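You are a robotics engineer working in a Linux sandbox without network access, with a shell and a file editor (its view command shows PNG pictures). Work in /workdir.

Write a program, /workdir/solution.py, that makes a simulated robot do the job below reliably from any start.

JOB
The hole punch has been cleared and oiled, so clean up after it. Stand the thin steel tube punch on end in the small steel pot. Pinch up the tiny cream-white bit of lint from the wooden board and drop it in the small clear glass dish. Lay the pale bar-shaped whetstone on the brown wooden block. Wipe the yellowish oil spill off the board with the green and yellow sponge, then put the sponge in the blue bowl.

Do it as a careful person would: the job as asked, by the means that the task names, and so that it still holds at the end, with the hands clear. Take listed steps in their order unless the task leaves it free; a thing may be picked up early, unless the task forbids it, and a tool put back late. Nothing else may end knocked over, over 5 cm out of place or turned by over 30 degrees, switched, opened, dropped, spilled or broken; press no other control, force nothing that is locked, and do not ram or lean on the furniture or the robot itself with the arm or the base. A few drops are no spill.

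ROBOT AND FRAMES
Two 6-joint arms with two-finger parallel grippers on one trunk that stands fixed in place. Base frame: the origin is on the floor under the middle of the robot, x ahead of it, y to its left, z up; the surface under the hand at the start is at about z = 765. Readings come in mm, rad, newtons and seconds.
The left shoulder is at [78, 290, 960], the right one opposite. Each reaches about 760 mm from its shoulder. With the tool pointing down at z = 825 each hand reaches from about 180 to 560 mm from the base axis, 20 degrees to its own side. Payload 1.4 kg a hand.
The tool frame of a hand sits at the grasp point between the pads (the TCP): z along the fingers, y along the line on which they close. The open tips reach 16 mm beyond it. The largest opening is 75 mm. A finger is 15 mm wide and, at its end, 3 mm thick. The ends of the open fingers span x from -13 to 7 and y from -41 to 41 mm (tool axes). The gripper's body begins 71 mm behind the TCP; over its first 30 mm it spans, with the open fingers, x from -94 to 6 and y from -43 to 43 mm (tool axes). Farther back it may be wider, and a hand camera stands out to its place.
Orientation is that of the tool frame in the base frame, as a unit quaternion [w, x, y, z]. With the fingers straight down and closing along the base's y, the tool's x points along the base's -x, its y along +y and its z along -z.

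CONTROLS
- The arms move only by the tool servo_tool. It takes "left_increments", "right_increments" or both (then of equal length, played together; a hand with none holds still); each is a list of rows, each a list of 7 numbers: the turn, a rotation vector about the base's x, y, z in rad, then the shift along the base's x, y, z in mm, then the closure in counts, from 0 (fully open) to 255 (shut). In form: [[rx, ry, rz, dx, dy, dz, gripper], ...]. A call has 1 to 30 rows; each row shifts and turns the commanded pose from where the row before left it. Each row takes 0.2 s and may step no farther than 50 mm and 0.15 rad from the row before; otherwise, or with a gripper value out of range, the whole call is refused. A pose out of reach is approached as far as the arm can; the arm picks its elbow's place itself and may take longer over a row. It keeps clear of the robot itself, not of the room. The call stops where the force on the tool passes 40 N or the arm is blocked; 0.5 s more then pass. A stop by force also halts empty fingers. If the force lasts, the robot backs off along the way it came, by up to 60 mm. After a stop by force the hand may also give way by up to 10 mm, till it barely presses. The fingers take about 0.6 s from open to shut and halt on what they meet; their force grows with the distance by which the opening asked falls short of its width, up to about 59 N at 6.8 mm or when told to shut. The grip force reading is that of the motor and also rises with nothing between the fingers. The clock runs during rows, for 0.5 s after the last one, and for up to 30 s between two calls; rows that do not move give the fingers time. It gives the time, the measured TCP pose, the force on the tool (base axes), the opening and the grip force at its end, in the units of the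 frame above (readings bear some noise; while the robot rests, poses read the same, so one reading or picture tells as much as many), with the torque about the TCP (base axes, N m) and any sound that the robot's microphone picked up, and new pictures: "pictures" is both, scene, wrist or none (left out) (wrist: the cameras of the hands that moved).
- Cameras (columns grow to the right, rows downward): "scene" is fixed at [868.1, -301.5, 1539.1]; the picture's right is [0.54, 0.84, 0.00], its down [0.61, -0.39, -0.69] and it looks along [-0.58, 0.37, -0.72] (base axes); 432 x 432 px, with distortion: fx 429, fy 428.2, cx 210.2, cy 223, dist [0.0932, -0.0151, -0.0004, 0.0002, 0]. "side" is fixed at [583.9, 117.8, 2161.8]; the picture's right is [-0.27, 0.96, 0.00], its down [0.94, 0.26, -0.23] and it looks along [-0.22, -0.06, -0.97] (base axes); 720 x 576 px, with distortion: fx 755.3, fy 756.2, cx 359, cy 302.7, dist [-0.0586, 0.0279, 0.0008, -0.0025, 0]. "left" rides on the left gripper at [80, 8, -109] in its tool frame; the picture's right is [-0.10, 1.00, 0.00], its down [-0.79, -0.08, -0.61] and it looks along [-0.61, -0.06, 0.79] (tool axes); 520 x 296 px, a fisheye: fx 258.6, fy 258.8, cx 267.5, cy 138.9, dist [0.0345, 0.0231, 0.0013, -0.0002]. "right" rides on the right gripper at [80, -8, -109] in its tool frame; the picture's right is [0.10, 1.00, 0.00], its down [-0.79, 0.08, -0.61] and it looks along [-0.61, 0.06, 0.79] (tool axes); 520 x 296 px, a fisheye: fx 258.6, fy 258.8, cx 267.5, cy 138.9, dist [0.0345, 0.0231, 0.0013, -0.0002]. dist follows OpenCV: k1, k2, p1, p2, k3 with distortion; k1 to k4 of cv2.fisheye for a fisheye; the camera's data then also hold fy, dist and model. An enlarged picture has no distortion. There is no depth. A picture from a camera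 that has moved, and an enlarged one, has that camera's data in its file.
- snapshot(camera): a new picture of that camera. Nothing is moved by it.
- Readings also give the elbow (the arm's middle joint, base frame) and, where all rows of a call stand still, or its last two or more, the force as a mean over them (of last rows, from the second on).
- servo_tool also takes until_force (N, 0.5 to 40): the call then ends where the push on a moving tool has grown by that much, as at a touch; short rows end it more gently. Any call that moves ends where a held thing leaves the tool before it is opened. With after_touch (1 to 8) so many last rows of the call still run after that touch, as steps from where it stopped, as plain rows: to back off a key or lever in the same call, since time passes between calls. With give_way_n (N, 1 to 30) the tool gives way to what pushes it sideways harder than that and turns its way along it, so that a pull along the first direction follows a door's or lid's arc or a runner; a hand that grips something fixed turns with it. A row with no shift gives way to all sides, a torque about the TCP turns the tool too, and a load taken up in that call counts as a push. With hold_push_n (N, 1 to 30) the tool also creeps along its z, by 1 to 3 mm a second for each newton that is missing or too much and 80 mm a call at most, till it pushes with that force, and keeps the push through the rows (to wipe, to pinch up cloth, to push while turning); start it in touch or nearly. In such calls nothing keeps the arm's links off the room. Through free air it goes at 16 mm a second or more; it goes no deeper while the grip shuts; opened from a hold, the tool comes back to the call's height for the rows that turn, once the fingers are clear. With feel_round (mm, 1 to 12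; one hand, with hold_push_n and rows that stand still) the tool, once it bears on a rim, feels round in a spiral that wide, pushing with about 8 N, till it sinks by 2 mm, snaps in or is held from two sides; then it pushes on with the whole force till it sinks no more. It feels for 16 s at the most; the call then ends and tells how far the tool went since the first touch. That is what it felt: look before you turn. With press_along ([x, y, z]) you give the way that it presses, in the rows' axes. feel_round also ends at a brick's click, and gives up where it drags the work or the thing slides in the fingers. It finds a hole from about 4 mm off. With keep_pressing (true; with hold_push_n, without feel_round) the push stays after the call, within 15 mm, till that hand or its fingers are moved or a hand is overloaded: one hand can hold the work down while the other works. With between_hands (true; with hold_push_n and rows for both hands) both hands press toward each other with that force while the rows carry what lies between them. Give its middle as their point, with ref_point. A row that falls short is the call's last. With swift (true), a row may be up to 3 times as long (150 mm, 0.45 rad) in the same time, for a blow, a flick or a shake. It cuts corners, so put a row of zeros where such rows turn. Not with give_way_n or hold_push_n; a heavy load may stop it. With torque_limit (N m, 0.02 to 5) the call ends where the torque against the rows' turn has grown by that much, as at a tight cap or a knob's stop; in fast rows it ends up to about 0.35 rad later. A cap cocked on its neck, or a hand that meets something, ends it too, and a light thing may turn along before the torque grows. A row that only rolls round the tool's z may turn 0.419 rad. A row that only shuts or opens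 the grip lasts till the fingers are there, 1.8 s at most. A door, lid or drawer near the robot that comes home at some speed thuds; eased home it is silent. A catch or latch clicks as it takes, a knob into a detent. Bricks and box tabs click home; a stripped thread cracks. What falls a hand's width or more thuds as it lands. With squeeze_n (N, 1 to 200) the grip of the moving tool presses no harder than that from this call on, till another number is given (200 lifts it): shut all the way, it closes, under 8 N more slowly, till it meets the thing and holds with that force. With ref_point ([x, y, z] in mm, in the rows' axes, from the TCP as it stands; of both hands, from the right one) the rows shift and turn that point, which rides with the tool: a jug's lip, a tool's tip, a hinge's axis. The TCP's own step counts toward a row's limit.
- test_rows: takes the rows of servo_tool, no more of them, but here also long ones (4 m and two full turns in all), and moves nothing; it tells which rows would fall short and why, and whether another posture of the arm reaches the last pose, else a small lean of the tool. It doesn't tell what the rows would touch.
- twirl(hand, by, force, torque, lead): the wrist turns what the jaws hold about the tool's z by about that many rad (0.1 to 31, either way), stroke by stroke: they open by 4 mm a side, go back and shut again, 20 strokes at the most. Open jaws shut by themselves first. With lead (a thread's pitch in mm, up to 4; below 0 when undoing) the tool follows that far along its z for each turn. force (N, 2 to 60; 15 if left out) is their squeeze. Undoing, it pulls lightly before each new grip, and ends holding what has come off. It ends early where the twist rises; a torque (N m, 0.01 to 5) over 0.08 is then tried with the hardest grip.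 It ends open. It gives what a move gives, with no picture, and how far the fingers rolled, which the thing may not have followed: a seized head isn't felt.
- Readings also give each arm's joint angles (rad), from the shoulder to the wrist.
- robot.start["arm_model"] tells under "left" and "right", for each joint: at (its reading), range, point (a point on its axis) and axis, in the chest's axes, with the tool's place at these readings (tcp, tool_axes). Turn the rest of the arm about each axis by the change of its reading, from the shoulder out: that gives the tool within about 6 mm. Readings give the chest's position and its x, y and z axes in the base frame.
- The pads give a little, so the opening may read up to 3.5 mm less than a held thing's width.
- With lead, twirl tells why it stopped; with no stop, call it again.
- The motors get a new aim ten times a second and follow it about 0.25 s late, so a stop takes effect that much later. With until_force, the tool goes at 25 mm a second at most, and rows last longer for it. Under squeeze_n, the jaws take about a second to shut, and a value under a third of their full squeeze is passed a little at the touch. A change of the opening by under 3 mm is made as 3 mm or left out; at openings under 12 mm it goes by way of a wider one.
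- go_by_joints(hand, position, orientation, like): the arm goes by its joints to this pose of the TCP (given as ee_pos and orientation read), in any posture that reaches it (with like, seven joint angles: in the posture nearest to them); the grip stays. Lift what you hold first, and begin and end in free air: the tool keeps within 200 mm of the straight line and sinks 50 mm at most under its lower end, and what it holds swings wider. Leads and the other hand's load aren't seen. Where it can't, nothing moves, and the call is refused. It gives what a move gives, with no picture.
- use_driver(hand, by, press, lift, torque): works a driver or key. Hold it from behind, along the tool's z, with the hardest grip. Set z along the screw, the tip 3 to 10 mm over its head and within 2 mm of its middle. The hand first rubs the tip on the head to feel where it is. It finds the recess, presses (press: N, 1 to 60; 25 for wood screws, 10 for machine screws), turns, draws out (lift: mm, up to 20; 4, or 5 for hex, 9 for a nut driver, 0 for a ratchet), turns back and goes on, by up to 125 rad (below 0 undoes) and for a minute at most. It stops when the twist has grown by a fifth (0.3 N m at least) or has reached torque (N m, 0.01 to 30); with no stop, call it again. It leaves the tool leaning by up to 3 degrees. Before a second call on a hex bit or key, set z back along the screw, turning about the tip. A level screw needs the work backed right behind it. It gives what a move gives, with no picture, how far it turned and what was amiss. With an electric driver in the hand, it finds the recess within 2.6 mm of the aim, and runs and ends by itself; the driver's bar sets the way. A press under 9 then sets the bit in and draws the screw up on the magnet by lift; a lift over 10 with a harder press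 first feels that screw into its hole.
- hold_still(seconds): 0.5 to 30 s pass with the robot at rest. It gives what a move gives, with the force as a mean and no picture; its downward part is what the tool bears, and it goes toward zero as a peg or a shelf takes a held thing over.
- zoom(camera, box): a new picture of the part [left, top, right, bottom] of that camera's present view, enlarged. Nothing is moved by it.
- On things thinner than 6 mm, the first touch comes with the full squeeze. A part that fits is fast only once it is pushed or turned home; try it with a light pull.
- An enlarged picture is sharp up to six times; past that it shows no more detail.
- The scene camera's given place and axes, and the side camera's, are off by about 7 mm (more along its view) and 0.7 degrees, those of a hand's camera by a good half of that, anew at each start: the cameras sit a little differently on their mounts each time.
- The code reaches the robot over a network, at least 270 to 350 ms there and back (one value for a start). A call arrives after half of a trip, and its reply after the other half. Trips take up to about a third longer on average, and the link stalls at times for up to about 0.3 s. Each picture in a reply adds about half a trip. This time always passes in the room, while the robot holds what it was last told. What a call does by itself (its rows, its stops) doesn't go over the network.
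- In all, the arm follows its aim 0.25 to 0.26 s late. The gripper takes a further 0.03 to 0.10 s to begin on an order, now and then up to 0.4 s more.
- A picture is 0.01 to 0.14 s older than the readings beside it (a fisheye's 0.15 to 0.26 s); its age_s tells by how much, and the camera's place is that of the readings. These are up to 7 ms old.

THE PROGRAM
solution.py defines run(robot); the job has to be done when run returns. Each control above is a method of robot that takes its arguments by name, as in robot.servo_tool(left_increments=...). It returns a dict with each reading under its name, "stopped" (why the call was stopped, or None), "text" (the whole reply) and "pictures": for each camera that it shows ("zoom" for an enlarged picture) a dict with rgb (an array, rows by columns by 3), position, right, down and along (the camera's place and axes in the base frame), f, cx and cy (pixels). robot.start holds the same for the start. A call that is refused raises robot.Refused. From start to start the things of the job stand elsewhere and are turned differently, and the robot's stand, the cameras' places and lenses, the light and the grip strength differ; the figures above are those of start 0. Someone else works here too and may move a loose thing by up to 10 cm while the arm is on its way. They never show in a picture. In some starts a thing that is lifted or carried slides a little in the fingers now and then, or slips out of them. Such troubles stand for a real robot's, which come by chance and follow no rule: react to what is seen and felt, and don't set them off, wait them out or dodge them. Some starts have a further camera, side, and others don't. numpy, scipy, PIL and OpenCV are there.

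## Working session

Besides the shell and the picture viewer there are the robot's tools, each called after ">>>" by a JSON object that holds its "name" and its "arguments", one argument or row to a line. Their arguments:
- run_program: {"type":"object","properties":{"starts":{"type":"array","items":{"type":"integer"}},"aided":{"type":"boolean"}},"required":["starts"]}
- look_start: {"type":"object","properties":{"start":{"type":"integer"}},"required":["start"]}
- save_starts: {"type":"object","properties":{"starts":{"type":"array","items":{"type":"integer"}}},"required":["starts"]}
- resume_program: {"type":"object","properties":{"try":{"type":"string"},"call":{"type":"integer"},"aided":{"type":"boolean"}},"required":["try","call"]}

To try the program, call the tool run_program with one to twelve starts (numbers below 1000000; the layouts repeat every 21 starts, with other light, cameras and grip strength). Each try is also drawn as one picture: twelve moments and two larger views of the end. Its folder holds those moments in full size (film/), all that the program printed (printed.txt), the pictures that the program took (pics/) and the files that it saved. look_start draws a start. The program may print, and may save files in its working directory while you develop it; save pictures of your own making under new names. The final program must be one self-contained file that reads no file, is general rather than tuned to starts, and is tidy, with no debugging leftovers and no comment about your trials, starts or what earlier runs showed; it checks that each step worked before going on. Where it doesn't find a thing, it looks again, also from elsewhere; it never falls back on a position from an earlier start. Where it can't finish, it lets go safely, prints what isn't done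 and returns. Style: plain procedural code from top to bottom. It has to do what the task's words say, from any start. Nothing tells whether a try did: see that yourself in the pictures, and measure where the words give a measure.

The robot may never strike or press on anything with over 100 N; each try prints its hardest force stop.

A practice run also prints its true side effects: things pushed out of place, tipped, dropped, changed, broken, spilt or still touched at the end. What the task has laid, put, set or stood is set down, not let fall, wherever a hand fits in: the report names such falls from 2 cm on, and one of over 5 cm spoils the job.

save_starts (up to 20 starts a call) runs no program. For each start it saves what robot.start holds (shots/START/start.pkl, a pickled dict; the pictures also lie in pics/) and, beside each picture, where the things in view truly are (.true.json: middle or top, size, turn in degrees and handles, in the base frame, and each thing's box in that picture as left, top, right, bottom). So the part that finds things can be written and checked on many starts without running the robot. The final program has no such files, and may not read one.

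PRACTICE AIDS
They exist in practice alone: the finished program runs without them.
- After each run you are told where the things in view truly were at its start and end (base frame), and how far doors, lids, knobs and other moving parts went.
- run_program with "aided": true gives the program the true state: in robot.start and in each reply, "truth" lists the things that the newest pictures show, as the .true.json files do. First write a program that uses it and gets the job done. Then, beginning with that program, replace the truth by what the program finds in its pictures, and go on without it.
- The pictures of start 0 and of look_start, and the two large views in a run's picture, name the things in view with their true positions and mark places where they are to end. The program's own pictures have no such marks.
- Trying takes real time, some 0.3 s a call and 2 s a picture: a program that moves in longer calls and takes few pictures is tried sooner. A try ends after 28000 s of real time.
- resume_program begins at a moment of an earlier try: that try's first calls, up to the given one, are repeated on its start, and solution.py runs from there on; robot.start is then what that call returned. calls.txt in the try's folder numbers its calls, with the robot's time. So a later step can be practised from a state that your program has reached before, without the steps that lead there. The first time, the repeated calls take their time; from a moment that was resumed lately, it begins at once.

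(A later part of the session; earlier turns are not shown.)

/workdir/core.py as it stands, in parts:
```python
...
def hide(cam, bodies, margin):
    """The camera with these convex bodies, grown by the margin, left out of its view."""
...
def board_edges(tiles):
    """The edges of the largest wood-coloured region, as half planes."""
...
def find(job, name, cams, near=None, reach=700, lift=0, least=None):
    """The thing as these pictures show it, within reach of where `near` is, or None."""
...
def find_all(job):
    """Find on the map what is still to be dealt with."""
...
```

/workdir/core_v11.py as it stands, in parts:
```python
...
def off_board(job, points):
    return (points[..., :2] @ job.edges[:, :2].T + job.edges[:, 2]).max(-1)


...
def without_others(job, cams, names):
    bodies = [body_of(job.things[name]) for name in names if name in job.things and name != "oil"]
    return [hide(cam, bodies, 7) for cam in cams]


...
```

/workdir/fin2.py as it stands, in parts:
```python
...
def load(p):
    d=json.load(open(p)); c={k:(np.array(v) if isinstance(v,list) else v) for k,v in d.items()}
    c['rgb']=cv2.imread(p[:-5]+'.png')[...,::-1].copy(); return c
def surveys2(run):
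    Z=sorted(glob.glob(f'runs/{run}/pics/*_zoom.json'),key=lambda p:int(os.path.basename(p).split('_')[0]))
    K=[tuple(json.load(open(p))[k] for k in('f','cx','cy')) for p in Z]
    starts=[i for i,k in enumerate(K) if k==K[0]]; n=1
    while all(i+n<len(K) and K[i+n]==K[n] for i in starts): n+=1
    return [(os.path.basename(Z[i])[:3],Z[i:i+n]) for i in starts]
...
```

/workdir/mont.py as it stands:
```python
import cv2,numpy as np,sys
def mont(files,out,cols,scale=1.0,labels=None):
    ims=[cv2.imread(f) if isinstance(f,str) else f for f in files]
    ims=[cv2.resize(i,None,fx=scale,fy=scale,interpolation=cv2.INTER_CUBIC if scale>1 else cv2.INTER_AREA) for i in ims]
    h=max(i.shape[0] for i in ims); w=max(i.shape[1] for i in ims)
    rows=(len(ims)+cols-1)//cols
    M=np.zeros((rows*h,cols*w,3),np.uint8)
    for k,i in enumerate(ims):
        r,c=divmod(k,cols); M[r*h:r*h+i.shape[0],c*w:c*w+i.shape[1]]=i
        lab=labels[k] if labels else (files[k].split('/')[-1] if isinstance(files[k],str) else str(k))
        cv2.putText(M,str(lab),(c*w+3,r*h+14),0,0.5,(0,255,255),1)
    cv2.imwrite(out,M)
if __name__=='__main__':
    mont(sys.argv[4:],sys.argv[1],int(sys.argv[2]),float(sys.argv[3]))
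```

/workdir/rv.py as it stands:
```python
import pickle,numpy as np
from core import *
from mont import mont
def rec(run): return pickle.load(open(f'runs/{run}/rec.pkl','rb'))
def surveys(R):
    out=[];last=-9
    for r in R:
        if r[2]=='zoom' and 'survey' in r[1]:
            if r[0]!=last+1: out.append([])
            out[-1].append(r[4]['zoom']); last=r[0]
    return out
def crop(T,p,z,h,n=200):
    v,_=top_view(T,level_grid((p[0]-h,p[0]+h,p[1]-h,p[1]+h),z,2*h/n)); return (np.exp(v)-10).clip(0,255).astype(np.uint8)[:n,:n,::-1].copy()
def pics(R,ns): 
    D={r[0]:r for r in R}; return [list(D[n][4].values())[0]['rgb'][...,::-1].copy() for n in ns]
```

```bash
cd /workdir && cat solution.py | wc -l && grep -n "^def " solution.py && cat d68.py
```

```text
1198
73:def unit(yaw):
78:def facing(heading, pitch):
83:def heading_and_pitch(axes):
88:def turned(rotvec):
92:def turn_between(start, end):
96:def step_between(start, end):
100:def outside(name, yaw, x, y):
109:def body_of(thing):
120:def moved_to(thing, place):
124:def hand_parts(opening):
134:def clearance(job, points, places, axes, skip):
145:def project(cam, points):
158:def carried(cam, axes, place):
163:def hide(cam, bodies, margin):
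175:def around(place, half):
180:def level_grid(area, z, step):
185:def blur(image, sigma):
189:def top_view(cams, grid):
207:def against_board(view, seen, board, size):
215:def tint(name, view):
224:def edge_field(view, seen, faint):
230:def mean_under(image, kernel):
238:def board_edges(tiles):
249:def off_board(job, points):
253:def best_match(job, name, cams, centre, reach, step, yaws, lift):
315:def find(job, name, cams, near=None, reach=700, lift=0, least=None):
324:def grain(cams, grid):
332:def spot_fits(cam, tiles, grid, half, search, stride):
347:def best_shift(fit):
356:def spot_slides(cam, spots, place):
363:def best_guess(slides, fits, shifts, so_far, noise):
376:def register(lens, place, axes, tiles, spread):
400:def lens_shift(lens):
423:def make_arm(start, side):
436:def forward(arm, q):
450:def inverse(arm, places, axes):
467:def joints(job, arm):
471:def pose(job, arm):
477:def bearing(arm, place):
481:def tool_points(opening, load):
485:def command_for(arm, q):
491:def overshoot(arm, q):
496:def rows_between(start, end, speed):
504:def servo(job, arm, steps, **options):
520:def move(job, arm, place, axes, speed=40):
537:def lift(job, arm, height, speed):
547:def lower(job, arm, place, axes, heights):
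557:def touch_down(job, arm, place, axes):
567:def lay_down(job, arm, place, axes, rise):
581:def grip(job, arm, opening, **options):
586:def travel(job, arm, place, axes):
606:def park(job, arm):
615:def scene_pictures(job, area, span):
643:def hand_picture(job, arm, picture=None):
665:def without_others(job, cams, names):
670:def plainer_than(job, name):
676:def survey(job):
688:def changes(job):
694:def novelty(job, grid, slid=0):
706:def new_speck(job, grid, weight, slid=0):
715:def stray_lint(job, last):
723:def find_again(job, old, cams, reach, least=None):
734:def find_in_front(job, name):
744:def find_all(job):
761:def search(job, name):
784:def is_where_mapped(job, thing, cams):
802:def is_hemmed_in(job, place, axes):
811:def seems_moved(job, arm, name):
828:def keep_map(job):
834:def has_moved(job, name):
840:def strain(job, arm, poses, rise, points, skip):
849:def grasp_pose(thing, turn, pitch, shift):
855:def vantage(arm, place, axes, most_pitch):
866:def as_load(thing, place, axes):
877:def release_pose(job, arm, load):
895:def choose_grasp(job, name):
923:def close_on(job, arm, name):
935:def make_room(job, arm, place, axes):
945:def centre_pads(job, arm, place, axes):
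959:def pick_up(job, name):
990:def let_go(job, arm, opening):
999:def look_again(job, arm, name):
1014:def put_down(job, arm):
1042:def oil_spots(job, cams):
1055:def is_clean(spots, in_view):
1059:def wipe(job, arm):
1094:def put_back(job, arm):
1110:def recover(job, name):
1123:def inside_of(job, name, level):
1133:def is_in_place(job, name):
1161:def run(robot):
from fin2 import *
run='065_start734303'; S=surveys2(run); print([s[0] for s in S])
A,B,C=([load(p) for p in S[i][1]] for i in (0,1,2))
job=SimpleNamespace(edges=board_edges(A),things={},old_things={},done=set(),tiles=[hide(a,[],0) for a in A]); job.old_tiles=job.tiles
find_all(job)
for t in job.things.values(): print(t)
c=np.array([450,60,765.])
top=np.hstack([crop(B,c,767,260,780),crop(C,c,767,260,780)])
bot=np.hstack([cv2.resize(cv2.imread(f'runs/{run}/pics/{f}_left.png'),(780,444),interpolation=cv2.INTER_CUBIC) for f in('054','058')])
cv2.imwrite('v/a.png',np.vstack([top,bot]))
```

View /workdir/v/a.png

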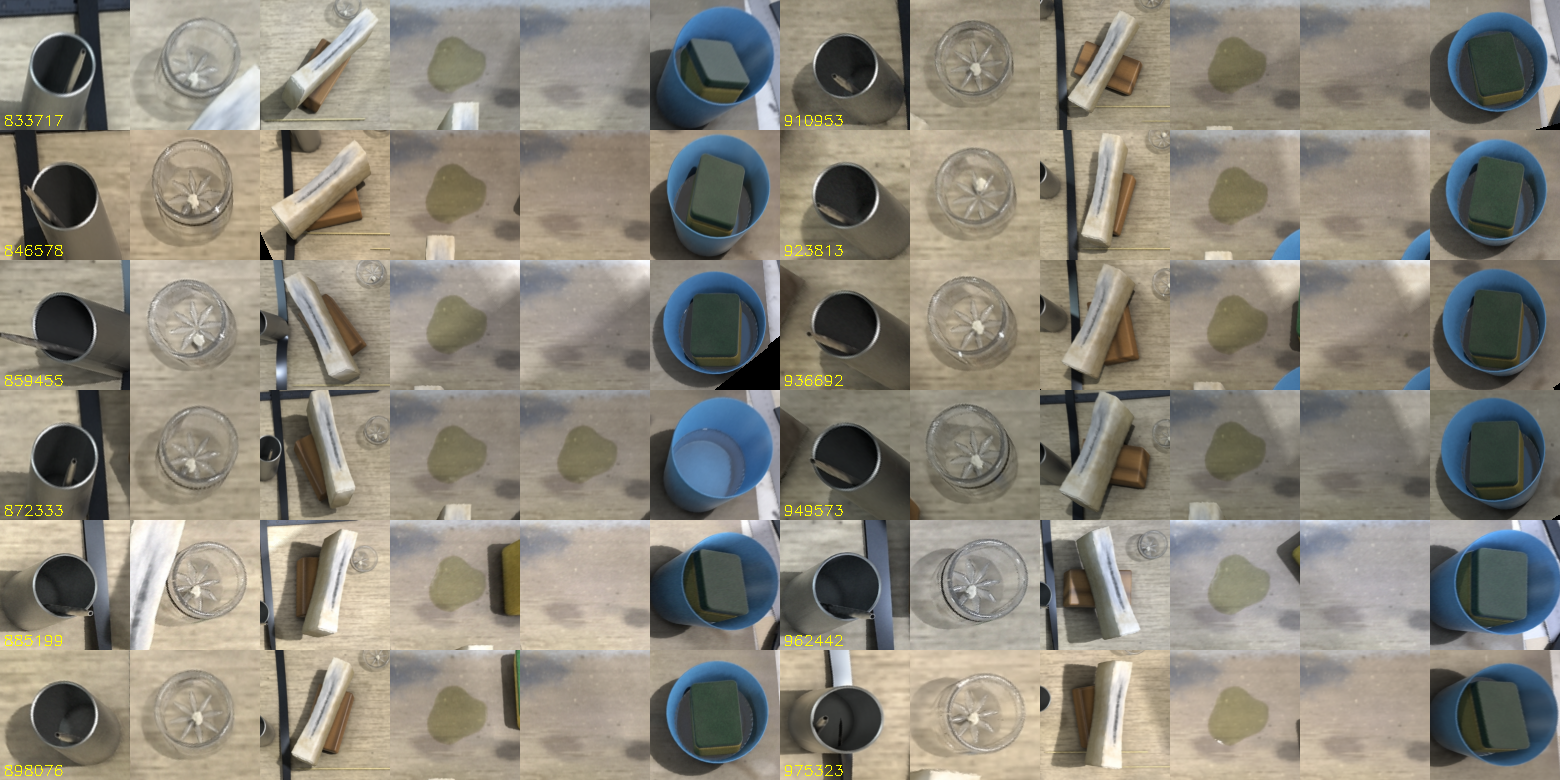

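```bash
cd /workdir && sed -n 1,72p solution.py && sed -n 140,325p solution.py
```

```text
"""Clean up after the hole punch.

The scene camera maps the board and finds the things on it. Before each grasp and each release the
hand's camera is matched to that map, which tells where the hand truly is. Lengths are in mm,
headings and pitches in degrees, joint angles in rad.
"""
import contextlib
import itertools
from types import SimpleNamespace

import cv2
import numpy as np
from scipy.optimize import least_squares
from scipy.spatial import ConvexHull
from scipy.spatial.transform import Rotation

BOARD = 765.0
WORK_AREA = (170, 770, -470, 540)
UP = np.array([0.0, 0.0, 1.0])

# Height, length and width of each thing, whether it is round, and the least score that counts as seen.
# The things are looked for in this order, the plainest first.
SHAPES = {
    "bowl": (56, 140, 140, True, 0.45),
    "sponge": (32, 88, 58, False, 0.40),
    "block": (22, 118, 68, False, 0.42),
    "pot": (50, 48, 48, True, 0.52),
    "stone": (45, 197, 38, False, 0.42),
    "dish": (17, 53, 53, True, 0.31),
    "oil": (0, 62, 62, True, 0.35),
    "punch": (3, 78, 7, False, 0.40),
    "lint": (3, 8, 8, True, 0.40),
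}

# The things that the hand's camera places better than the map does, and the least score for that.
SEEN_CLOSE = {"punch": 0.22, "lint": 0.24, "sponge": 0.5}

# How each thing is taken and put down, in the job's order.
# pad: the place along the fingers that grips it, at `level` over the board and `shifts` from its middle;
# pitches: the leans of the hand, the best first; widths: the openings that mean it is held;
# squeeze: the grip in N; weight: what the arm has to bear, in N;
# rest: the height over the board at which it is let go; it comes from `rise` above and `slant` short of there,
# after a look at the goal from `aside` back along its way.
HANDLING = {
    "punch": SimpleNamespace(goal="pot", pad=12, level=4, shifts=(17,), pitches=(-28, -22, -15, -8, 0),
                             opening=30, squeeze=200, widths=(2, 10), weight=0,
                             rest=21, rise=72, slant=10, aside=75, release=18),
    "lint": SimpleNamespace(goal="dish", pad=13, level=3, shifts=(0,), pitches=(0, 10, 20, 30, 40),
                            opening=27, squeeze=200, widths=(1, 12), weight=0,
                            rest=16, rise=20, slant=0, aside=0, release=24),
    "stone": SimpleNamespace(goal="block", pad=0, level=32, shifts=(0, -8), pitches=range(15, 56, 5),
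                             opening=50, squeeze=200, widths=(25, 48), weight=6.5,
                             rest=22, rise=28, slant=0, aside=75, release=50),
    "sponge": SimpleNamespace(goal="bowl", pad=0, level=27, shifts=(0,), pitches=(10, 0, 20, 30, 40),
                              opening=75, squeeze=12, widths=(15, 66), weight=0,
                              rest=24, rise=52, slant=0, aside=0, release=75),
}

JOINTS = [0, 1, 3, 4, 5, 6]
STIFFNESS = np.array([80, 80, 80, 10, 10, 10]) * 1000.0
ERROR_SPREAD = np.array([0.015, 0.015, 0.015, 0.04, 0.04, 0.05, 10, 10, 4])
PLAY = np.array([0, 0.016, 0.009, 0.008, 0, 0])
PLAY_PER_NEWTON = np.array([0, 0.002, 0.0015, 0.005, 0, 0])
LEAST_ELBOW = 0.62


class Setback(Exception):
    """A step went wrong and has to be begun again."""


# ---------------------------------------------------------------- geometry

    return np.min(gaps + [np.full(len(places), 100.0)], 0)


# ---------------------------------------------------------------- pictures

def project(cam, points):
    d = (np.asarray(points, float) - cam["position"]) @ np.array([cam["right"], cam["down"], cam["along"]]).T
    depth = np.maximum(d[..., 2], 1e-3)
    x, y = d[..., 0] / depth, d[..., 1] / depth
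    k, scale = cam.get("dist"), 1
    if k is not None and cam["model"] == "fisheye":
        r = np.hypot(x, y) + 1e-9
        scale = np.arctan(r) * np.polyval([k[3], k[2], k[1], k[0], 1], np.arctan(r) ** 2) / r
    elif k is not None:
        scale = np.polyval([k[4], k[1], k[0], 1], np.minimum(x * x + y * y, 1.5))
    return np.stack([cam["cx"] + cam["f"] * x * scale, cam["cy"] + cam.get("fy", cam["f"]) * y * scale], -1)


def carried(cam, axes, place):
    """The camera turned by `axes` about the origin and then shifted to `place`."""
    return dict(cam, position=axes @ cam["position"] + place, **{k: axes @ cam[k] for k in ("right", "down", "along")})


def hide(cam, bodies, margin):
    """The camera with these convex bodies, grown by the margin, left out of its view."""
    clear = cam.get("clear", np.ones(cam["rgb"].shape[:2], np.uint8)).copy()
    grow = margin * np.vstack([np.eye(3), -np.eye(3)])
    for body in bodies:
        points = (body[:, None] + grow).reshape(-1, 3)
        points = points[(points - cam["position"]) @ cam["along"] > 5]
        if len(points):
            cv2.fillConvexPoly(clear, cv2.convexHull(project(cam, points).clip(-9999, 9999).astype(np.int32)), 0)
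    return dict(cam, clear=clear)


def around(place, half):
    return (max(place[0] - half, WORK_AREA[0] - 40), min(place[0] + half, WORK_AREA[1] + 40),
            max(place[1] - half, WORK_AREA[2] - 40), min(place[1] + half, WORK_AREA[3] + 40))


def level_grid(area, z, step):
    x, y = np.meshgrid(np.arange(area[0], area[1], step), np.arange(area[2], area[3], step), indexing="ij")
    return np.stack([x, y, np.full(x.shape, float(z))], -1)


def blur(image, sigma):
    return cv2.GaussianBlur(image, (0, 0), sigma)


def top_view(cams, grid):
    """The pictures laid onto a level grid: the logarithms of the colours, and where the grid is seen."""
    total = np.zeros(grid.shape, np.float32)
    weight = np.zeros(grid.shape[:2], np.float32)
    step = grid[1, 0, 0] - grid[0, 0, 0]
    for cam in cams:
        uv = project(cam, grid).astype(np.float32).clip(-9, 9999)
        distance = np.linalg.norm(grid - cam["position"], axis=-1)
        seen = cv2.remap(hide(cam, [], 0)["clear"], uv, None, cv2.INTER_NEAREST)
        seen *= distance < 3.5 * (cam["position"][2] - grid[0, 0, 2])
        if seen.any():
            w = cv2.distanceTransform(seen, cv2.DIST_L2, 3).clip(0, 20)
            smooth = blur(cam["rgb"].astype(np.float32), 0.4 * step * cam["f"] / np.median(distance[seen > 0]))
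            total += w[..., None] * cv2.remap(smooth, uv, None, cv2.INTER_LINEAR, borderMode=cv2.BORDER_REPLICATE)
            weight += w
    return np.log(total / (weight[..., None] + 1e-6) + 10), weight > 0


def against_board(view, seen, board, size):
    """The view less the running median of the board's colours over `size` pixels."""
    board = board & seen if (board & seen).any() else seen
    filled = np.where(board[..., None], view, np.median(view[board], 0))
    median = cv2.medianBlur((filled * 45).round().astype(np.uint8), min(int(size) | 1, 151))
    return ((view - median / 45) * seen[..., None]).astype(np.float32)


def tint(name, view):
    """How much each spot has the colour of the thing: about 1 on it and 0 on the board."""
    r, g, b = view[..., 0], view[..., 1], view[..., 2]
    green, yellow = np.minimum(g - r, g - b + 0.3) / 0.4, (np.minimum(r, g) - b - 0.35) / 0.4
    return {"bowl": (b - r) / 0.6, "sponge": np.maximum(green, yellow.clip(None, 0.6)), "block": (r - g) / 0.15,
            "pot": -g / 0.9, "stone": (b - 0.6 * r) / 0.2, "dish": g, "oil": (2 * g - r - b) / 0.15,
            "punch": (b - r) / 0.15, "lint": np.minimum(r, b) / 0.4}[name]


def edge_field(view, seen, faint):
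    """Edges as complex numbers: twice the gradient's angle, and of length 1 where they are not faint."""
    g = (cv2.Sobel(view, cv2.CV_32F, 0, 1) + 1j * cv2.Sobel(view, cv2.CV_32F, 1, 0)) / 8
    return (g * g).mean(2) / ((abs(g) ** 2).mean(2) + faint ** 2) * cv2.erode(seen.astype(np.uint8), np.ones((3, 3)))


def mean_under(image, kernel):
    """At every place, the image's mean under the kernel; for complex ones, the part that agrees."""
    kernel = kernel / abs(kernel).sum()
    parts = [(image.real, kernel.real)] + [(image.imag, kernel.imag)] * np.iscomplexobj(image)
    return sum(cv2.filter2D(i.astype(np.float32), -1, k.astype(np.float32), borderType=cv2.BORDER_CONSTANT)
               for i, k in parts)


def board_edges(tiles):
    """The edges of the largest wood-coloured region, as half planes."""
    grid = level_grid(WORK_AREA, BOARD, 4)
    view, seen = top_view(tiles, grid)
    view = view - np.median(view[seen], 0)
    wood = seen & (abs(view[..., 0] - view[..., 2]) < 0.15) & (view[..., 1] > -0.6)
    wood = cv2.morphologyEx(wood.astype(np.uint8), cv2.MORPH_OPEN, np.ones((7, 7)))
    _, labels, stats, _ = cv2.connectedComponentsWithStats(cv2.dilate(wood, np.ones((9, 9))))
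    return ConvexHull(grid[(labels == 1 + stats[1:, 4].argmax()) & (wood > 0)][:, :2]).equations


def off_board(job, points):
    return (points[..., :2] @ job.edges[:, :2].T + job.edges[:, 2]).max(-1)


def best_match(job, name, cams, centre, reach, step, yaws, lift):
    """The place and turn within reach of the centre at which the thing's outline and colour fit best."""
    height, length, width, is_round, _ = SHAPES[name]
    grid = level_grid(around(centre, reach + length / 2 + width / 4 + height + 35), BOARD + lift + height, step)
    view, seen = top_view(cams, grid)
    best = SimpleNamespace(name=name, top=centre, yaw=0, score=0.0)
    if not seen.any():
        return best
    edges = edge_field(view, seen, 0.02 if name == "dish" else 0.035)
    board = off_board(job, grid) < 8
    view = against_board(view, seen, board, (30 + 3 * width + 1.5 * length) / step)
    colour = tint(name, view).clip(-0.15, 1.3)
    clutter = np.where(seen, abs(view @ [[0, 3, 0], [0.7, -3, -1.5], [0, 0, 1.5]]).max(2).clip(0, 0.6), 0.12)
    allowed = board & (np.linalg.norm((grid - centre)[..., :2], axis=-1) <= reach)
    eye = cams[0]["position"]
    foot = (eye - centre)[:2] * height / (eye[2] - BOARD - lift)
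    band = 4 + width / 8
    n = int((np.hypot(length, width) / 2 + np.linalg.norm(foot) + max(3 * band, 24)) / step) + 2
    x, y = np.mgrid[-n:n + 1, -n:n + 1] * step
    for yaw in [0] if is_round else yaws:
        c, s, _ = unit(yaw)
        along, across = c * x + s * y, c * y - s * x
        top = outside(name, yaw, x, y)
        taper = 20 if name == "bowl" else 0
        body = np.min([outside(name, yaw, x - t * foot[0], y - t * foot[1]) + t * taper
                       for t in np.linspace(0, 1, 9)], 0)
        normal = np.gradient(top, step, axis=0) + 1j * np.gradient(top, step, axis=1)
        rim = normal ** 2 * np.exp(-(top / max(0.8 * step, 0.02 * width + 0.8)) ** 2 / 2)
        outline = mean_under(edges, rim)
        if name == "stone":
            halves = [mean_under(edges, rim * (side * across > 0)) for side in (-1, 1)]
            outline = np.minimum(outline, 1.8 * np.minimum(*halves))
        if name == "dish":
            spoke = x - 0.55 * foot[0] + 1j * (y - 0.55 * foot[1])
            star = np.exp(8j * np.angle(spoke)) * (abs(spoke) > 4) * (abs(spoke) < 16)
            fine = colour - blur(colour, 2 / step)
            contrast = 1.3 * np.hypot(mean_under(fine, star.real), mean_under(fine, star.imag))
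            contrast /= mean_under(abs(fine), abs(star)) + 0.02
        else:
            ring = (body > band / 3) & (body < 4 * band / 3)
            sector = (across > 0) + 2 * (along > 0) * is_round
            beside = np.array([mean_under(colour, ring * (sector == k) * 1.0) for k in np.unique(sector)])
            contrast = mean_under(colour, (top < 0) * 1.0) - (beside.mean(0) if name == "pot" else beside.max(0))
        score = contrast if name == "oil" else np.sqrt(outline.clip(0) * contrast.clip(0))
        if name == "stone":
            streak = (abs(along) < 50) * (abs(across) < 14) * np.where(abs(across) < 4.5, -2.1, 1)
            score *= 0.7 + 0.3 * (mean_under(view[..., 1], streak) / 0.06).clip(0, 1)
        if name == "punch":
            lengthwise = (edges * np.exp(-2j * np.radians(yaw + 90))).real + 0.5 * ~seen
            ends = [(abs(along - end) < 9) * (abs(across) < 7) * 1.0 for end in (-54, 54)]
            sides = [(abs(along) < 35) * (abs(across - side) < 3) * 1.0 for side in (-16, -10, 10, 16)]
            score -= (np.max([mean_under(lengthwise, end) for end in ends], 0) - 0.15).clip(0)
            score -= 1.5 * (np.max([mean_under(clutter, side) for side in sides], 0) - 0.13).clip(0)
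            score -= 0.3 * (mean_under(tint(name, view), (top < 0) * 1.0) - 1.3).clip(0)
        if name in ("dish", "lint"):
            score -= 2 * (mean_under(clutter, (body > 0.7 * band) * (body < 3 * band) * 1.0) - 0.1).clip(0)
        at = np.unravel_index((score * allowed).argmax(), score.shape)
        if allowed[at] and score[at] > best.score:
            best = SimpleNamespace(name=name, top=grid[at], yaw=yaw, score=float(score[at]))
    return best


def find(job, name, cams, near=None, reach=700, lift=0, least=None):
    """The thing as these pictures show it, within reach of where `near` is, or None."""
    centre, yaw = (near.top, near.yaw) if near else (np.r_[np.reshape(WORK_AREA, (2, 2)).mean(1), BOARD], 0)
    step = 1.25 if name in ("dish", "punch", "lint") else 2 if name in ("pot", "oil") else 4
    rough = best_match(job, name, cams, centre, reach, step, yaw + np.arange(-90, 90, 6), lift)
    thing = best_match(job, name, cams, rough.top, 12, min(step, 2), rough.yaw + np.arange(-6, 7, 1.5), lift)
    return thing if max(rough.score, thing.score) >= (least or SHAPES[name][4]) else None


def grain(cams, grid):
    """The fine texture of the top view, and where it is seen."""
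```

```bash
cd /workdir && sed -n 610,840p solution.py && sed -n 1090,1198p solution.py; cat runs/071_start872333/printed.txt; cat runs/071_start859455/printed.txt
```

```text
        travel(job, arm, place, facing(55 * arm.sign, 15))


# ---------------------------------------------------------------- looking

def scene_pictures(job, area, span):
    """Enlarged pictures, each about `span` mm wide, that cover the area, with the robot left out of them."""
    cam = job.robot.start["pictures"]["scene"]
    size = np.array(cam["rgb"].shape[1::-1])
    grid = level_grid(area, BOARD + 20, 20).reshape(-1, 3)
    uv = project(cam, grid)
    uv = uv[((uv >= 0) & (uv < size)).all(1)]
    if len(uv) < 10:
        return []
    low, extent = uv.min(0), np.ptp(uv, axis=0)
    counts = np.ceil(extent / (span * cam["f"] / np.linalg.norm(grid.mean(0) - cam["position"]))).astype(int)
    side = int((extent / counts).max()) + 4
    pictures = []
    for corner in itertools.product(*(np.linspace(a, a + b - side, n) for a, b, n in zip(low, extent, counts))):
        left, top = np.clip(corner, 0, size - side).astype(int).tolist()
        if ((uv > [left, top]) & (uv < [left + side, top + side])).all(1).sum() > 8:
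            reply = job.robot.zoom(camera="scene", box=[left, top, left + side, top + side])
            pictures.append(reply["pictures"]["zoom"])
    for arm in job.arms:
        place, axes = pose(job, arm)
        pivots = forward(arm, joints(job, arm) + arm.error[:6])[3][0] + arm.error[6:]
        links = [pivots[i:i + 2] for i in range(5)]
        hand = [place + part @ axes.T for part in hand_parts(job.now[arm.side + "_width"])]
        load = [place + arm.load.points @ axes.T] if arm.load else []
        pictures = [hide(hide(hide(picture, links, 65), hand, 7), load, 12) for picture in pictures]
    return pictures


def hand_picture(job, arm, picture=None):
    """A picture of the hand's camera, placed on the map; what that takes corrects the arm's model."""
    if not picture and not arm.weight:
        job.now = job.robot.hold_still(seconds=1.5)  # the view of a stretched arm takes that long to settle
    picture = picture or job.robot.snapshot(camera=arm.side)["pictures"][arm.side]
    read_axes = Rotation.from_quat(np.roll(job.now[arm.side + "_orientation"], -1)).as_matrix()
    lens = carried(picture, read_axes.T, -read_axes.T @ job.now[arm.side + "_ee_pos"])
    width = job.now[arm.side + "_width"]
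    if width > 74:
        shift, score = lens_shift(lens)
        if score > arm.mount_score:
            arm.mount, arm.mount_score = shift, score
    lens = hide(carried(lens, np.eye(3), arm.mount), hand_parts(width)[:3] + ([arm.load.points] if arm.load else []), 4)
    change = register(lens, *pose(job, arm), job.tiles, np.repeat([6, 0.02] if arm.error.any() else [25, 0.06], 3))
    if change is not None:
        effect = np.hstack([forward(arm, joints(job, arm) + arm.error[:6])[2][0], np.eye(6, 3)]) * ERROR_SPREAD
        noise = np.diag([0.5, 0.5, 0.5, 0.003, 0.003, 0.003]) ** 2
        arm.error = arm.error + ERROR_SPREAD * (effect.T @ np.linalg.solve(effect @ effect.T + noise, change))
    place, axes = pose(job, arm)
    return carried(lens, axes, place)


def without_others(job, cams, names):
    bodies = [body_of(job.things[name]) for name in names if name in job.things and name != "oil"]
    return [hide(cam, bodies, 7) for cam in cams]


def plainer_than(job, name):
    """The things that could be taken for this one, and those that are already put away."""
    order = list(SHAPES)
    return [other for other in order if other != name and (order.index(other) < order.index(name) or other in job.done)]


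def survey(job):
    """Map the board afresh with the arms out of the way."""
    for arm in job.arms:
        try:
            park(job, arm)
        except Setback as trouble:
            print("While clearing the view:", trouble)
    job.tiles = scene_pictures(job, WORK_AREA, 330)
    if job.edges is None:
        job.edges, job.old_tiles = board_edges(job.tiles), job.tiles


def changes(job):
    """The map divided by the old map: plain grey where nothing has changed."""
    return [dict(now, rgb=(130 * (now["rgb"] + 10.0) / (old["rgb"] + 10.0) - 10).clip(0, 255),
                 clear=now["clear"] & old["clear"]) for now, old in zip(job.tiles, job.old_tiles)]


def novelty(job, grid, slid=0):
    """How much lighter or darker each spot is than on the old map, since which it has slid by so much.

    Soft shadows and slight shifts do not count.
    """
    (before, known), (after, seen) = top_view(job.old_tiles, grid - slid), top_view(job.tiles, grid)
    before, after = blur(before.mean(2), 0.8), blur(after.mean(2), 0.8)
    after -= blur((after - before) * (known & seen), 4 / (grid[1, 0, 0] - grid[0, 0, 0]))
    change = np.maximum(after - cv2.dilate(before, np.ones((3, 3))), cv2.erode(before, np.ones((3, 3))) - after)
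    return change.clip(0) * (known & seen)


def new_speck(job, grid, weight, slid=0):
    """The lint, as a small spot that was not there on the old map, or None."""
    change = (novelty(job, grid, slid) / 0.2).clip(0, 1)
    distance = np.hypot(*np.mgrid[-30:31, -30:31]) * (grid[1, 0, 0] - grid[0, 0, 0])
    score = weight * (mean_under(change, (distance < 4.5) * 1.0) - mean_under(change, (abs(distance - 14) < 3) * 1.0))
    at = np.unravel_index(score.argmax(), score.shape)
    return SimpleNamespace(name="lint", top=grid[at], yaw=0, score=score[at]) if score[at] > 0.3 else None


def stray_lint(job, last):
    """The lint where it has fallen or sprung to on the board, or None; the place it has left has changed too."""
    grid = level_grid(WORK_AREA, last.top[2], 0.8)
    to_last, to_old = (np.linalg.norm((grid - t.top)[..., :2], axis=-1) for t in (last, job.old_things["lint"]))
    speck = new_speck(job, grid, (off_board(job, grid) < 0) * (to_old > 14) * (1 - to_last / 1000))
    return speck and (find(job, "lint", job.tiles, speck, 6, 0, 0.1) or speck)


def find_again(job, old, cams, reach, least=None):
    """A thing that was seen before. What looked just so on the old map, where it did not lie, is something else."""
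    before = [hide(cam, [body_of(job.old_things[old.name])], 7) for cam in job.old_tiles]
    for _ in range(3):
        new = find(job, old.name, cams, old, reach, 0, least)
        if not new or not find(job, old.name, before, new, 4, 0, 0.65 * new.score):
            return new
        cams = [hide(cam, [body_of(new)], 3) for cam in cams]
    return None


def find_in_front(job, name):
    """A tall thing that stands in front of a plainer one, and so is partly left out of the view with that."""
    thing = SHAPES[name][0] > 20 and find(job, name, job.tiles)
    if not thing:
        return None
    others = [job.things[other] for other in plainer_than(job, name) if other in job.things]
    gaps = [outside(other.name, other.yaw, *(body_of(thing) - other.top).T[:2]).min() for other in others]
    return thing if min(gaps, default=0) > -12 else None


def find_all(job):
    """Find on the map what is still to be dealt with."""
    for name in SHAPES:
        if name not in job.done and not (name == "oil" and name in job.things):
            old = job.things.pop(name, None)
            cams = without_others(job, job.tiles, plainer_than(job, name))
            new = find_again(job, old, cams, 140, 0.8 * SHAPES[name][4]) if old else find(job, name, cams)
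            new = new or find_in_front(job, name)
            if old and not new and name in HANDLING:
                new = stray_lint(job, old) if name == "lint" else find(job, name, changes(job), old, 700, 0, 0.33)
            if old and not new:
                new = find_again(job, old, cams, 700)
            if new:
                job.things[name] = new
                job.old_things.setdefault(name, new)


def search(job, name):
    """Look over the board with the hands' cameras for a thing that the scene camera does not show."""
    best = None
    for arm in job.arms:
        for heading, distance in itertools.product((15, -25, -60), (250, 400)):
            if best and best.score > 1.5 * SHAPES[name][4]:
                break
            place = arm.pivots[0] * [1, 1, 0] + distance * unit(heading * arm.sign) + (BOARD + 150) * UP
            travel(job, arm, place, facing(heading * arm.sign, 10))
            cams = without_others(job, [hand_picture(job, arm)], plainer_than(job, name))
            if name in job.old_things:
                thing = find_again(job, job.old_things[name], cams, 700)
            else:
                thing = find(job, name, cams, least=0.8 * SHAPES[name][4] if name == "punch" else None)
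            if thing and (not best or thing.score > best.score):
                best = thing
        park(job, arm)
    if not best:
        raise Setback(f"the {name} is nowhere to be seen")
    job.things[name] = best
    job.old_things.setdefault(name, best)


def is_where_mapped(job, thing, cams):
    """Whether the part of the thing that these pictures show fits its picture on the map best without a shift."""
    _, length, width, _, _ = SHAPES[thing.name]
    step = 1.25 if length < 80 else 2
    grid = level_grid(around(thing.top, length / 2 + 110), thing.top[2], step)
    (mapped, known), (now, seen) = grain(job.tiles, grid), grain(cams, grid)
    body = known & (outside(thing.name, thing.yaw, grid[..., 0] - thing.top[0], grid[..., 1] - thing.top[1]) < 4)
    if not body.any():
        return False
    x, y, w, h = cv2.boundingRect(body.astype(np.uint8))
    share, product, power_now, power_mapped = (
        cv2.matchTemplate(np.float32(image), np.float32(kernel * body)[y:y + h, x:x + w], cv2.TM_CCORR) / body.sum()
        for image, kernel in ((seen, 1), (now, mapped), (now ** 2, 1), (seen, mapped ** 2)))
    fit = product / np.sqrt((power_now * power_mapped).clip(1e-6)) * share.clip(0) ** 0.25 * (share > 0.1)
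    _, peak, _, at = cv2.minMaxLoc(fit)
    return peak > 0.25 and step * np.hypot(at[0] - x, at[1] - y) < 3 + width / 16


def is_hemmed_in(job, place, axes):
    """Whether the map shows something dark, such as a strap, where the fingertips come down for this grasp."""
    tips, heading = place + 12 * axes[:, 2], heading_and_pitch(axes)[0]
    grid = level_grid(around(tips, 70), BOARD + 2, 1)
    view = against_board(*top_view(job.tiles, grid), off_board(job, grid) < 0, 100)
    along, across = (abs((grid - tips) @ unit(heading + turn)) for turn in (0, 90))
    return np.percentile(view[(along < 8) & (abs(across - 14) < 5), 0], 8) < -0.55


def seems_moved(job, arm, name):
    """Look at the thing from where the hand is, and tell whether it seems to have left its place on the map.

    A thing that the hand hides may seem so as well; once it has been looked at afresh, its place is trusted.
    """
    old = job.things[name]
    close = without_others(job, [hand_picture(job, arm)], plainer_than(job, name))
    new = name in SEEN_CLOSE and find(job, name, close, old, 12, 0, SEEN_CLOSE[name])
    if new and abs(new.yaw - old.yaw) < 25:
        job.things[name] = new
        return False
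    if name in job.doubted or is_where_mapped(job, old, scene_pictures(job, around(old.top, 150), 480)):
        return False
    job.doubted.add(name)
    return True


def keep_map(job):
    """Let the present map be the old one, with which later maps are compared."""
    job.old_tiles = job.tiles
    job.old_things.update(job.things)


def has_moved(job, name):
    return np.linalg.norm(job.things[name].top - job.old_things[name].top) > 10


# ---------------------------------------------------------------- planning

def strain(job, arm, poses, rise, points, skip):
            return
        centre = left.mean(0) if len(left) else centre


def put_back(job, arm):
    """Bring the load down where it was taken or, if there is no getting there, where the hand is."""
    place, axes = arm.load.taken
    for last_resort in (False, False, True):
        try:
            if last_resort:
                place = np.r_[pose(job, arm)[0][:2], place[2]]
            else:
                travel(job, arm, place + 30 * UP, axes)
            return lay_down(job, arm, place, axes, 20)
        except Setback as trouble:
            print("While putting back:", trouble)
            if not arm.load:
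                return


def recover(job, name):
    """After a setback: put back what a hand still holds, and get the fingers open and off the board."""
    for arm in job.arms:
        if arm.load:
            put_back(job, arm)
        try:
            if arm.opening < 75 or pose(job, arm)[0][2] < BOARD + 80:
                width = job.now[arm.side + "_width"]
                let_go(job, arm, arm.opening or np.clip(width + 15, HANDLING[name].release, 75))
        except Setback as trouble:
            print("While drawing back:", trouble)


def inside_of(job, name, level):
    """A fine grid at a level in the pot or dish, each spot's distance from its middle, and how far it has slid."""
    first, top = job.old_things[name].top, job.things[name].top
    narrow, wide = (level_grid(around(place, half), BOARD + level, 0.6) for place, half in ((first, 31), (top, 43)))
    before, after = top_view(job.old_tiles, narrow)[0].mean(2), top_view(job.tiles, wide)[0].mean(2)
    fit = cv2.matchTemplate(*(blur(view, 0.8) - blur(view, 4) for view in (after, before)), cv2.TM_CCOEFF_NORMED)
    slid = wide[np.unravel_index(fit.argmax(), fit.shape)] - narrow[0, 0]
    return wide, np.linalg.norm((wide - first - slid)[..., :2], axis=-1), slid


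def is_in_place(job, name):
    """Whether the thing was brought near its goal and the map shows it in or on it; if so, both are noted as done."""
    goal = job.things.get(HANDLING[name].goal)
    if goal is None or name not in job.things:
        return False
    if outside(goal.name, goal.yaw, *(job.things[name].top - goal.top)[:2]) > 40:
        return False
    shifted = name != "stone" and find(job, goal.name, job.tiles, goal, 120, 0, 0.65 * goal.score)
    if shifted and np.linalg.norm(shifted.top - goal.top) > 25:
        goal = job.things[goal.name] = shifted
    if name == "punch":
        grid, distance, slid = inside_of(job, "pot", SHAPES["pot"][0])
        shows = (novelty(job, grid, slid)[distance < 26] > 0.15).sum() > 42
        thing = shows and SimpleNamespace(name="pot", top=goal.top + 35 * UP, yaw=0)
    elif name == "lint":
        grid, distance, slid = inside_of(job, "dish", 9)
        thing = new_speck(job, grid, distance < 19, slid)
    else:
        lift, least, spare = (22, 0.4, -9) if name == "stone" else (19, 0.3, -30)
        thing = find(job, name, job.tiles, goal, 45, lift, least)
        if thing and outside(goal.name, goal.yaw, *(thing.top - goal.top)[:2]) > spare:
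            thing = None
    if thing:
        job.things[name] = thing
        job.done |= {name, HANDLING[name].goal}
    return bool(thing)


def run(robot):
    job = SimpleNamespace(robot=robot, now=robot.start, things={}, old_things={}, done=set(), doubted=set(), edges=None,
                          arms=[make_arm(robot.start, side) for side in ("left", "right")], last_arm=None)
    survey(job)
    job.now, parked = robot.start, job.now
    for arm in job.arms:
        hand_picture(job, arm, robot.start["pictures"][arm.side])
    job.now = parked
    for name, how in HANDLING.items():
        for attempt in range(8):
            try:
                find_all(job)
                to_wipe = name == "sponge" and "oil" not in job.done
                for needed in [how.goal, name] + ["oil"] * to_wipe:
                    if needed not in job.things:
                        search(job, needed)
                if attempt == 0 or has_moved(job, how.goal):
                    keep_map(job)
                arm = pick_up(job, name)
                if to_wipe:
                    wipe(job, arm)
                try:
                    put_down(job, arm)
                except Setback as trouble:
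                    if not arm.load or how.goal not in job.things:
                        raise
                    print(f"Second try at putting the {name} down: {trouble}")
                    put_down(job, arm)
            except (Setback, robot.Refused) as trouble:
                print(f"Setback with the {name}: {trouble}")
                recover(job, name)
            survey(job)
            if is_in_place(job, name):
                break
    undone = [f"the {name} is not at the {how.goal}" for name, how in HANDLING.items() if name not in job.done]
    if "oil" not in job.things or not is_clean(*oil_spots(job, job.tiles)):
        undone.append("the oil is not wiped up")
    print("Not done: " + "; ".join(undone) if undone else "All done.")
Setback with the stone: the stone left the fingers
Setback with the sponge: the sponge left the fingers
Setback with the sponge: the sponge is nowhere to be seen
Setback with the sponge: the sponge is nowhere to be seen
Setback with the sponge: the sponge is nowhere to be seen
Setback with the sponge: the sponge is nowhere to be seen
Setback with the sponge: the sponge is nowhere to be seen
Setback with the sponge: the sponge is nowhere to be seen
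Setback with the sponge: the sponge is nowhere to be seen
Not done: the sponge is not at the bowl; the oil is not wiped up
Setback with the lint: the lint left the fingers
All done.
```

```bash
cd /workdir && export OMP_NUM_THREADS=1 OPENBLAS_NUM_THREADS=1 && cat > d71.py <<'E'
from fin2 import *
run='071_start872333'; S=surveys2(run); print([s[0] for s in S])
M=[[load(p) for p in s[1]] for s in S[:7]]
A=M[0]
job=SimpleNamespace(edges=board_edges(A),things={},old_things={},done=set(),tiles=[hide(a,[],0) for a in A]); job.old_tiles=job.tiles
find_all(job)
print(job.things['sponge'])
old=job.things['sponge']
for i,m in enumerate(M):
    cams=[hide(a,[],0) for a in m]
    print(i,find(job,'sponge',cams,old,140,0,0.01))
c=np.array([300,268,765.])
cv2.imwrite('v/a.png',np.hstack([crop(m,c,790,120,380) for m in (M[0],M[-3],M[-2],M[-1])]))
E
python d71.py
```

```text
['004', '044', '090', '117', '149', '175', '224', '272', '319', '366', '412', '458', '504']
namespace(name='sponge', top=array([320.5, 226.5, 797. ]), yaw=np.float64(-22.5), score=0.41404902935028076)
0 namespace(name='sponge', top=array([320.5, 227.5, 797. ]), yaw=np.float64(-21.0), score=0.4057287573814392)
1 namespace(name='sponge', top=array([320.5, 225.5, 797. ]), yaw=np.float64(-24.0), score=0.4046950936317444)
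2 namespace(name='sponge', top=array([320.5, 227.5, 797. ]), yaw=np.float64(-22.5), score=0.40597984194755554)
3 namespace(name='sponge', top=array([320.5, 225.5, 797. ]), yaw=np.float64(-24.0), score=0.40520259737968445)
4 namespace(name='sponge', top=array([320.5, 225.5, 797. ]), yaw=np.float64(-24.0), score=0.40270981192588806)
5 namespace(name='sponge', top=array([318.5, 229.5, 797. ]), yaw=np.float64(-22.5), score=0.2696930766105652)
6 namespace(name='sponge', top=array([318.5, 229.5, 797. ]), yaw=np.float64(-22.5), score=0.26853668689727783)
```

View /workdir/v/a.png

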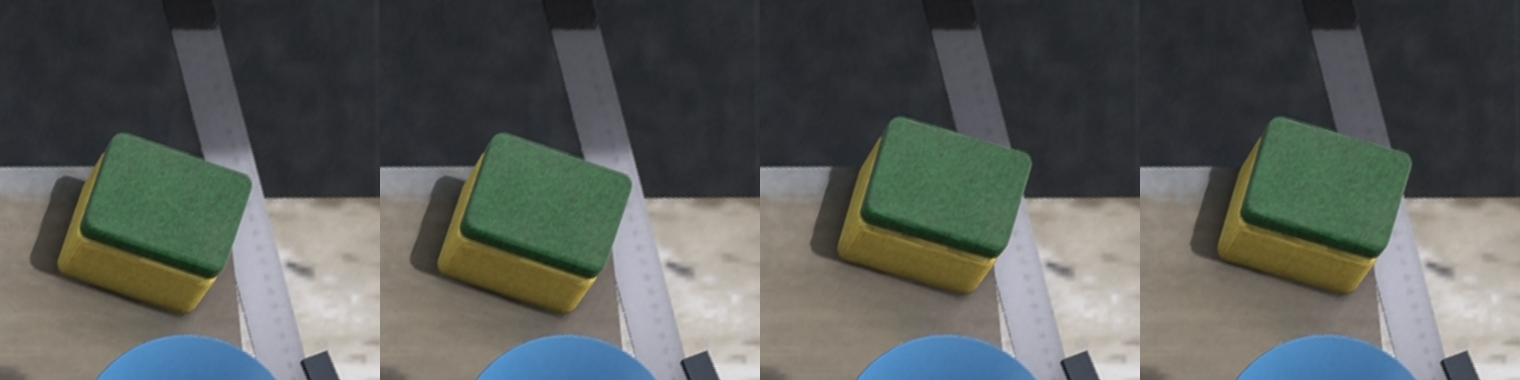

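```bash
cd /workdir && export OMP_NUM_THREADS=1 OPENBLAS_NUM_THREADS=1 && nproc && head -20 rv.py && python - <<'E'
s=open('core_v11.py').read()
a="""    allowed = board & (np.linalg.norm((grid - centre)[..., :2], axis=-1) <= reach)
"""
b="""    leeway = 50 if name == "sponge" else 8  # a sponge on a corner of the board hides that corner
    allowed = (off_board(job, grid) < leeway) & (np.linalg.norm((grid - centre)[..., :2], axis=-1) <= reach)
"""
assert a in s
open('core_v12.py','w').write(s.replace(a,b))
E
cat > d72.py <<'E'
from fin2 import *
import core_v11 as o, core_v12 as n, sys
from multiprocessing import Pool
def one(run):
    try:
        S=surveys2(run); out=[]
        A=[hide(load(p),[],0) for p in S[0][1]]
        job=SimpleNamespace(edges=o.board_edges(A),things={})
        job.things['bowl']=o.find(job,'bowl',A)
        maps=[A]
        if '872333' in run: maps.append([hide(load(p),[],0) for p in S[6][1]])
        for m in maps:
            cams=o.without_others(job,m,['bowl'])
            a,b=(x.find(job,'sponge',cams,least=0.01) for x in (o,n))
            out.append(f"{run} old {a.top[:2]} {a.yaw:.0f} {a.score:.2f} new {b.top[:2]} {b.yaw:.0f} {b.score:.2f} off {o.off_board(job,b.top):.0f} {'DIFF' if np.linalg.norm(a.top-b.top)>3 else ''}")
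        return '\n'.join(out)
    except Exception as e: return f'{run} ERR {e!r}'
runs=sorted(r for r in os.listdir('runs') if r[:3] in('062','065','071'))
with Pool(os.cpu_count()) as p:
    for r in p.map(one,runs): print(r)
E
time timeout 150 python d72.py
```

```text
1
import pickle,numpy as np
from core import *
from mont import mont
def rec(run): return pickle.load(open(f'runs/{run}/rec.pkl','rb'))
def surveys(R):
    out=[];last=-9
    for r in R:
        if r[2]=='zoom' and 'survey' in r[1]:
            if r[0]!=last+1: out.append([])
            out[-1].append(r[4]['zoom']); last=r[0]
    return out
def crop(T,p,z,h,n=200):
    v,_=top_view(T,level_grid((p[0]-h,p[0]+h,p[1]-h,p[1]+h),z,2*h/n)); return (np.exp(v)-10).clip(0,255).astype(np.uint8)[:n,:n,::-1].copy()
def pics(R,ns): 
    D={r[0]:r for r in R}; return [list(D[n][4].values())[0]['rgb'][...,::-1].copy() for n in ns]
062_start409507 old [384.5 238.5] 0 0.72 new [384.5 238.5] 0 0.72 off -170 
062_start424859 old [352.5 278.5] 86 0.80 new [352.5 278.5] 86 0.80 off -102 
062_start440212 old [432.5 240.5] -26 0.76 new [432.5 240.5] -26 0.76 off -131 
062_start455564 old [370.5 312.5] 3 0.63 new [370.5 312.5] 3 0.63 off -67 
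062_start470916 old [354.5 230.5] -54 0.67 new [354.5 230.5] -54 0.67 off -52 
062_start486268 old [366.5 350.5] 40 0.70 new [366.5 350.5] 40 0.70 off -67 
062_start501620 old [300.5 258.5] 70 0.64 new [300.5 258.5] 70 0.64 off -44 
062_start516972 old [422.5 350.5] 3 0.90 new [422.5 350.5] 3 0.90 off -133 
062_start532324 old [408.5 394.5] -6 0.77 new [408.5 394.5] -6 0.77 off -144 
062_start547677 old [336.5 250.5] -90 0.72 new [336.5 250.5] -90 0.72 off -25 
062_start563015 old [306.5 234.5] 63 0.74 new [306.5 234.5] 63 0.74 off -102 
062_start578370 old [358.5 286.5] -56 0.73 new [358.5 286.5] -56 0.73 off -40 
065_start632100 old [300.5 306.5] 24 0.82 new [300.5 306.5] 24 0.82 off -75 
065_start649132 old [310.5 374.5] -50 0.60 new [308.5 376.5] -50 0.64 off 11 
065_start666164 old [364.5 284.5] -21 0.64 new [364.5 284.5] -21 0.64 off -42 
065_start683196 old [350.5 398.5] -2 0.73 new [350.5 398.5] -2 0.73 off -114 
065_start700228 old [382.5 260.5] 52 0.74 new [382.5 260.5] 52 0.74 off -97 
065_start717261 old [326.5 366.5] 56 0.76 new [326.5 366.5] 56 0.76 off -34 
065_start734303 old [438.5 370.5] -60 0.65 new [438.5 370.5] -60 0.65 off -122 
065_start751336 old [320.5 260.5] -84 0.81 new [320.5 260.5] -84 0.81 off -44 
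065_start768368 old [372.5 334.5] -81 0.81 new [372.5 334.5] -81 0.81 off -116 
065_start785397 old [346.5 256.5] -88 0.70 new [346.5 256.5] -88 0.70 off -25 
065_start802423 old [346.5 370.5] 40 0.66 new [346.5 370.5] 40 0.66 off -37 
065_start819451 old [436.5 242.5] -26 0.85 new [436.5 242.5] -26 0.85 off -124 
071_start833717 old [432.5 346.5] -58 0.66 new [432.5 346.5] -58 0.66 off -192 
071_start846578 old [314.5 246.5] 63 0.68 new [314.5 246.5] 63 0.68 off -17 
071_start859455 old [356.5 274.5] -57 0.70 new [356.5 274.5] -57 0.70 off -45 
071_start872333 old [320.5 226.5] -22 0.41 new [314.5 250.5] 70 0.70 off 26 DIFF
071_start872333 old [320.5 230.5] -30 0.24 new [302.5 262.5] 74 0.67 off 43 DIFF
071_start885199 old [404.5 208.5] 3 0.80 new [404.5 208.5] 3 0.80 off -91 
071_start898076 old [354.5 306.5] 3 0.77 new [354.5 306.5] 3 0.77 off -69 
071_start910953 old [432.5 370.5] 3 0.90 new [432.5 370.5] 3 0.90 off -120 
071_start923813 old [364.5 268.5] -21 0.78 new [364.5 268.5] -21 0.78 off -45 
071_start936692 old [352.5 292.5] 84 0.74 new [352.5 292.5] 84 0.74 off -103 
071_start949573 old [406.5 396.5] -6 0.70 new [406.5 396.5] -6 0.70 off -133 
071_start962442 old [336.5 228.5] -54 0.58 new [336.5 228.5] -54 0.58 off -50 
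071_start975323 old [368.5 338.5] -81 0.68 new [368.5 338.5] -81 0.68 off -198 
real	0m44.653s
user	1m23.554s
sys	0m0.662s
```

```bash
cd /workdir && sed -i 's/leeway = 50 if name == "sponge"/leeway = 65 if name == "sponge"/' core_v12.py && cp core_v12.py core.py && cp core_v12.py solution.py && diff core_v11.py solution.py; python -c "import ast;ast.parse(open('solution.py').read())" && awk 'length>120' solution.py | wc -l; for s in 107373 120310 132324 145891 157989 172021 184960 197481 211300 224021; do ls runs shots 2>/dev/null| grep -c $s; done | tr '\n' ' '; ls -ld --time-style=full-iso runs/070* runs/071* | cut -c 30-
```

```text
266c266,267
<     allowed = board & (np.linalg.norm((grid - centre)[..., :2], axis=-1) <= reach)
---
>     leeway = 65 if name == "sponge" else 8  # a sponge on a corner of the board hides that corner
>     allowed = (off_board(job, grid) < leeway) & (np.linalg.norm((grid - centre)[..., :2], axis=-1) <= reach)
0
0 0 0 0 0 0 0 0 0 0  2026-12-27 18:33:26.213650933 +0000 runs/070_start734303
 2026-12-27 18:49:07.865608644 +0000 runs/071_start833717
 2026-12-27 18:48:33.773610175 +0000 runs/071_start846578
 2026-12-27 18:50:06.405606015 +0000 runs/071_start859455
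 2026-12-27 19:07:06.617560199 +0000 runs/071_start872333
 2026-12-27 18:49:37.385607319 +0000 runs/071_start885199
 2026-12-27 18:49:04.197608809 +0000 runs/071_start898076
 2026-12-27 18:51:27.769602361 +0000 runs/071_start910953
 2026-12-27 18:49:49.781606762 +0000 runs/071_start923813
 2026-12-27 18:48:37.645610001 +0000 runs/071_start936692
 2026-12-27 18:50:05.913606037 +0000 runs/071_start949573
 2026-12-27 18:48:34.385610148 +0000 runs/071_start962442
 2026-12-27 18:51:06.057603336 +0000 runs/071_start975323
```

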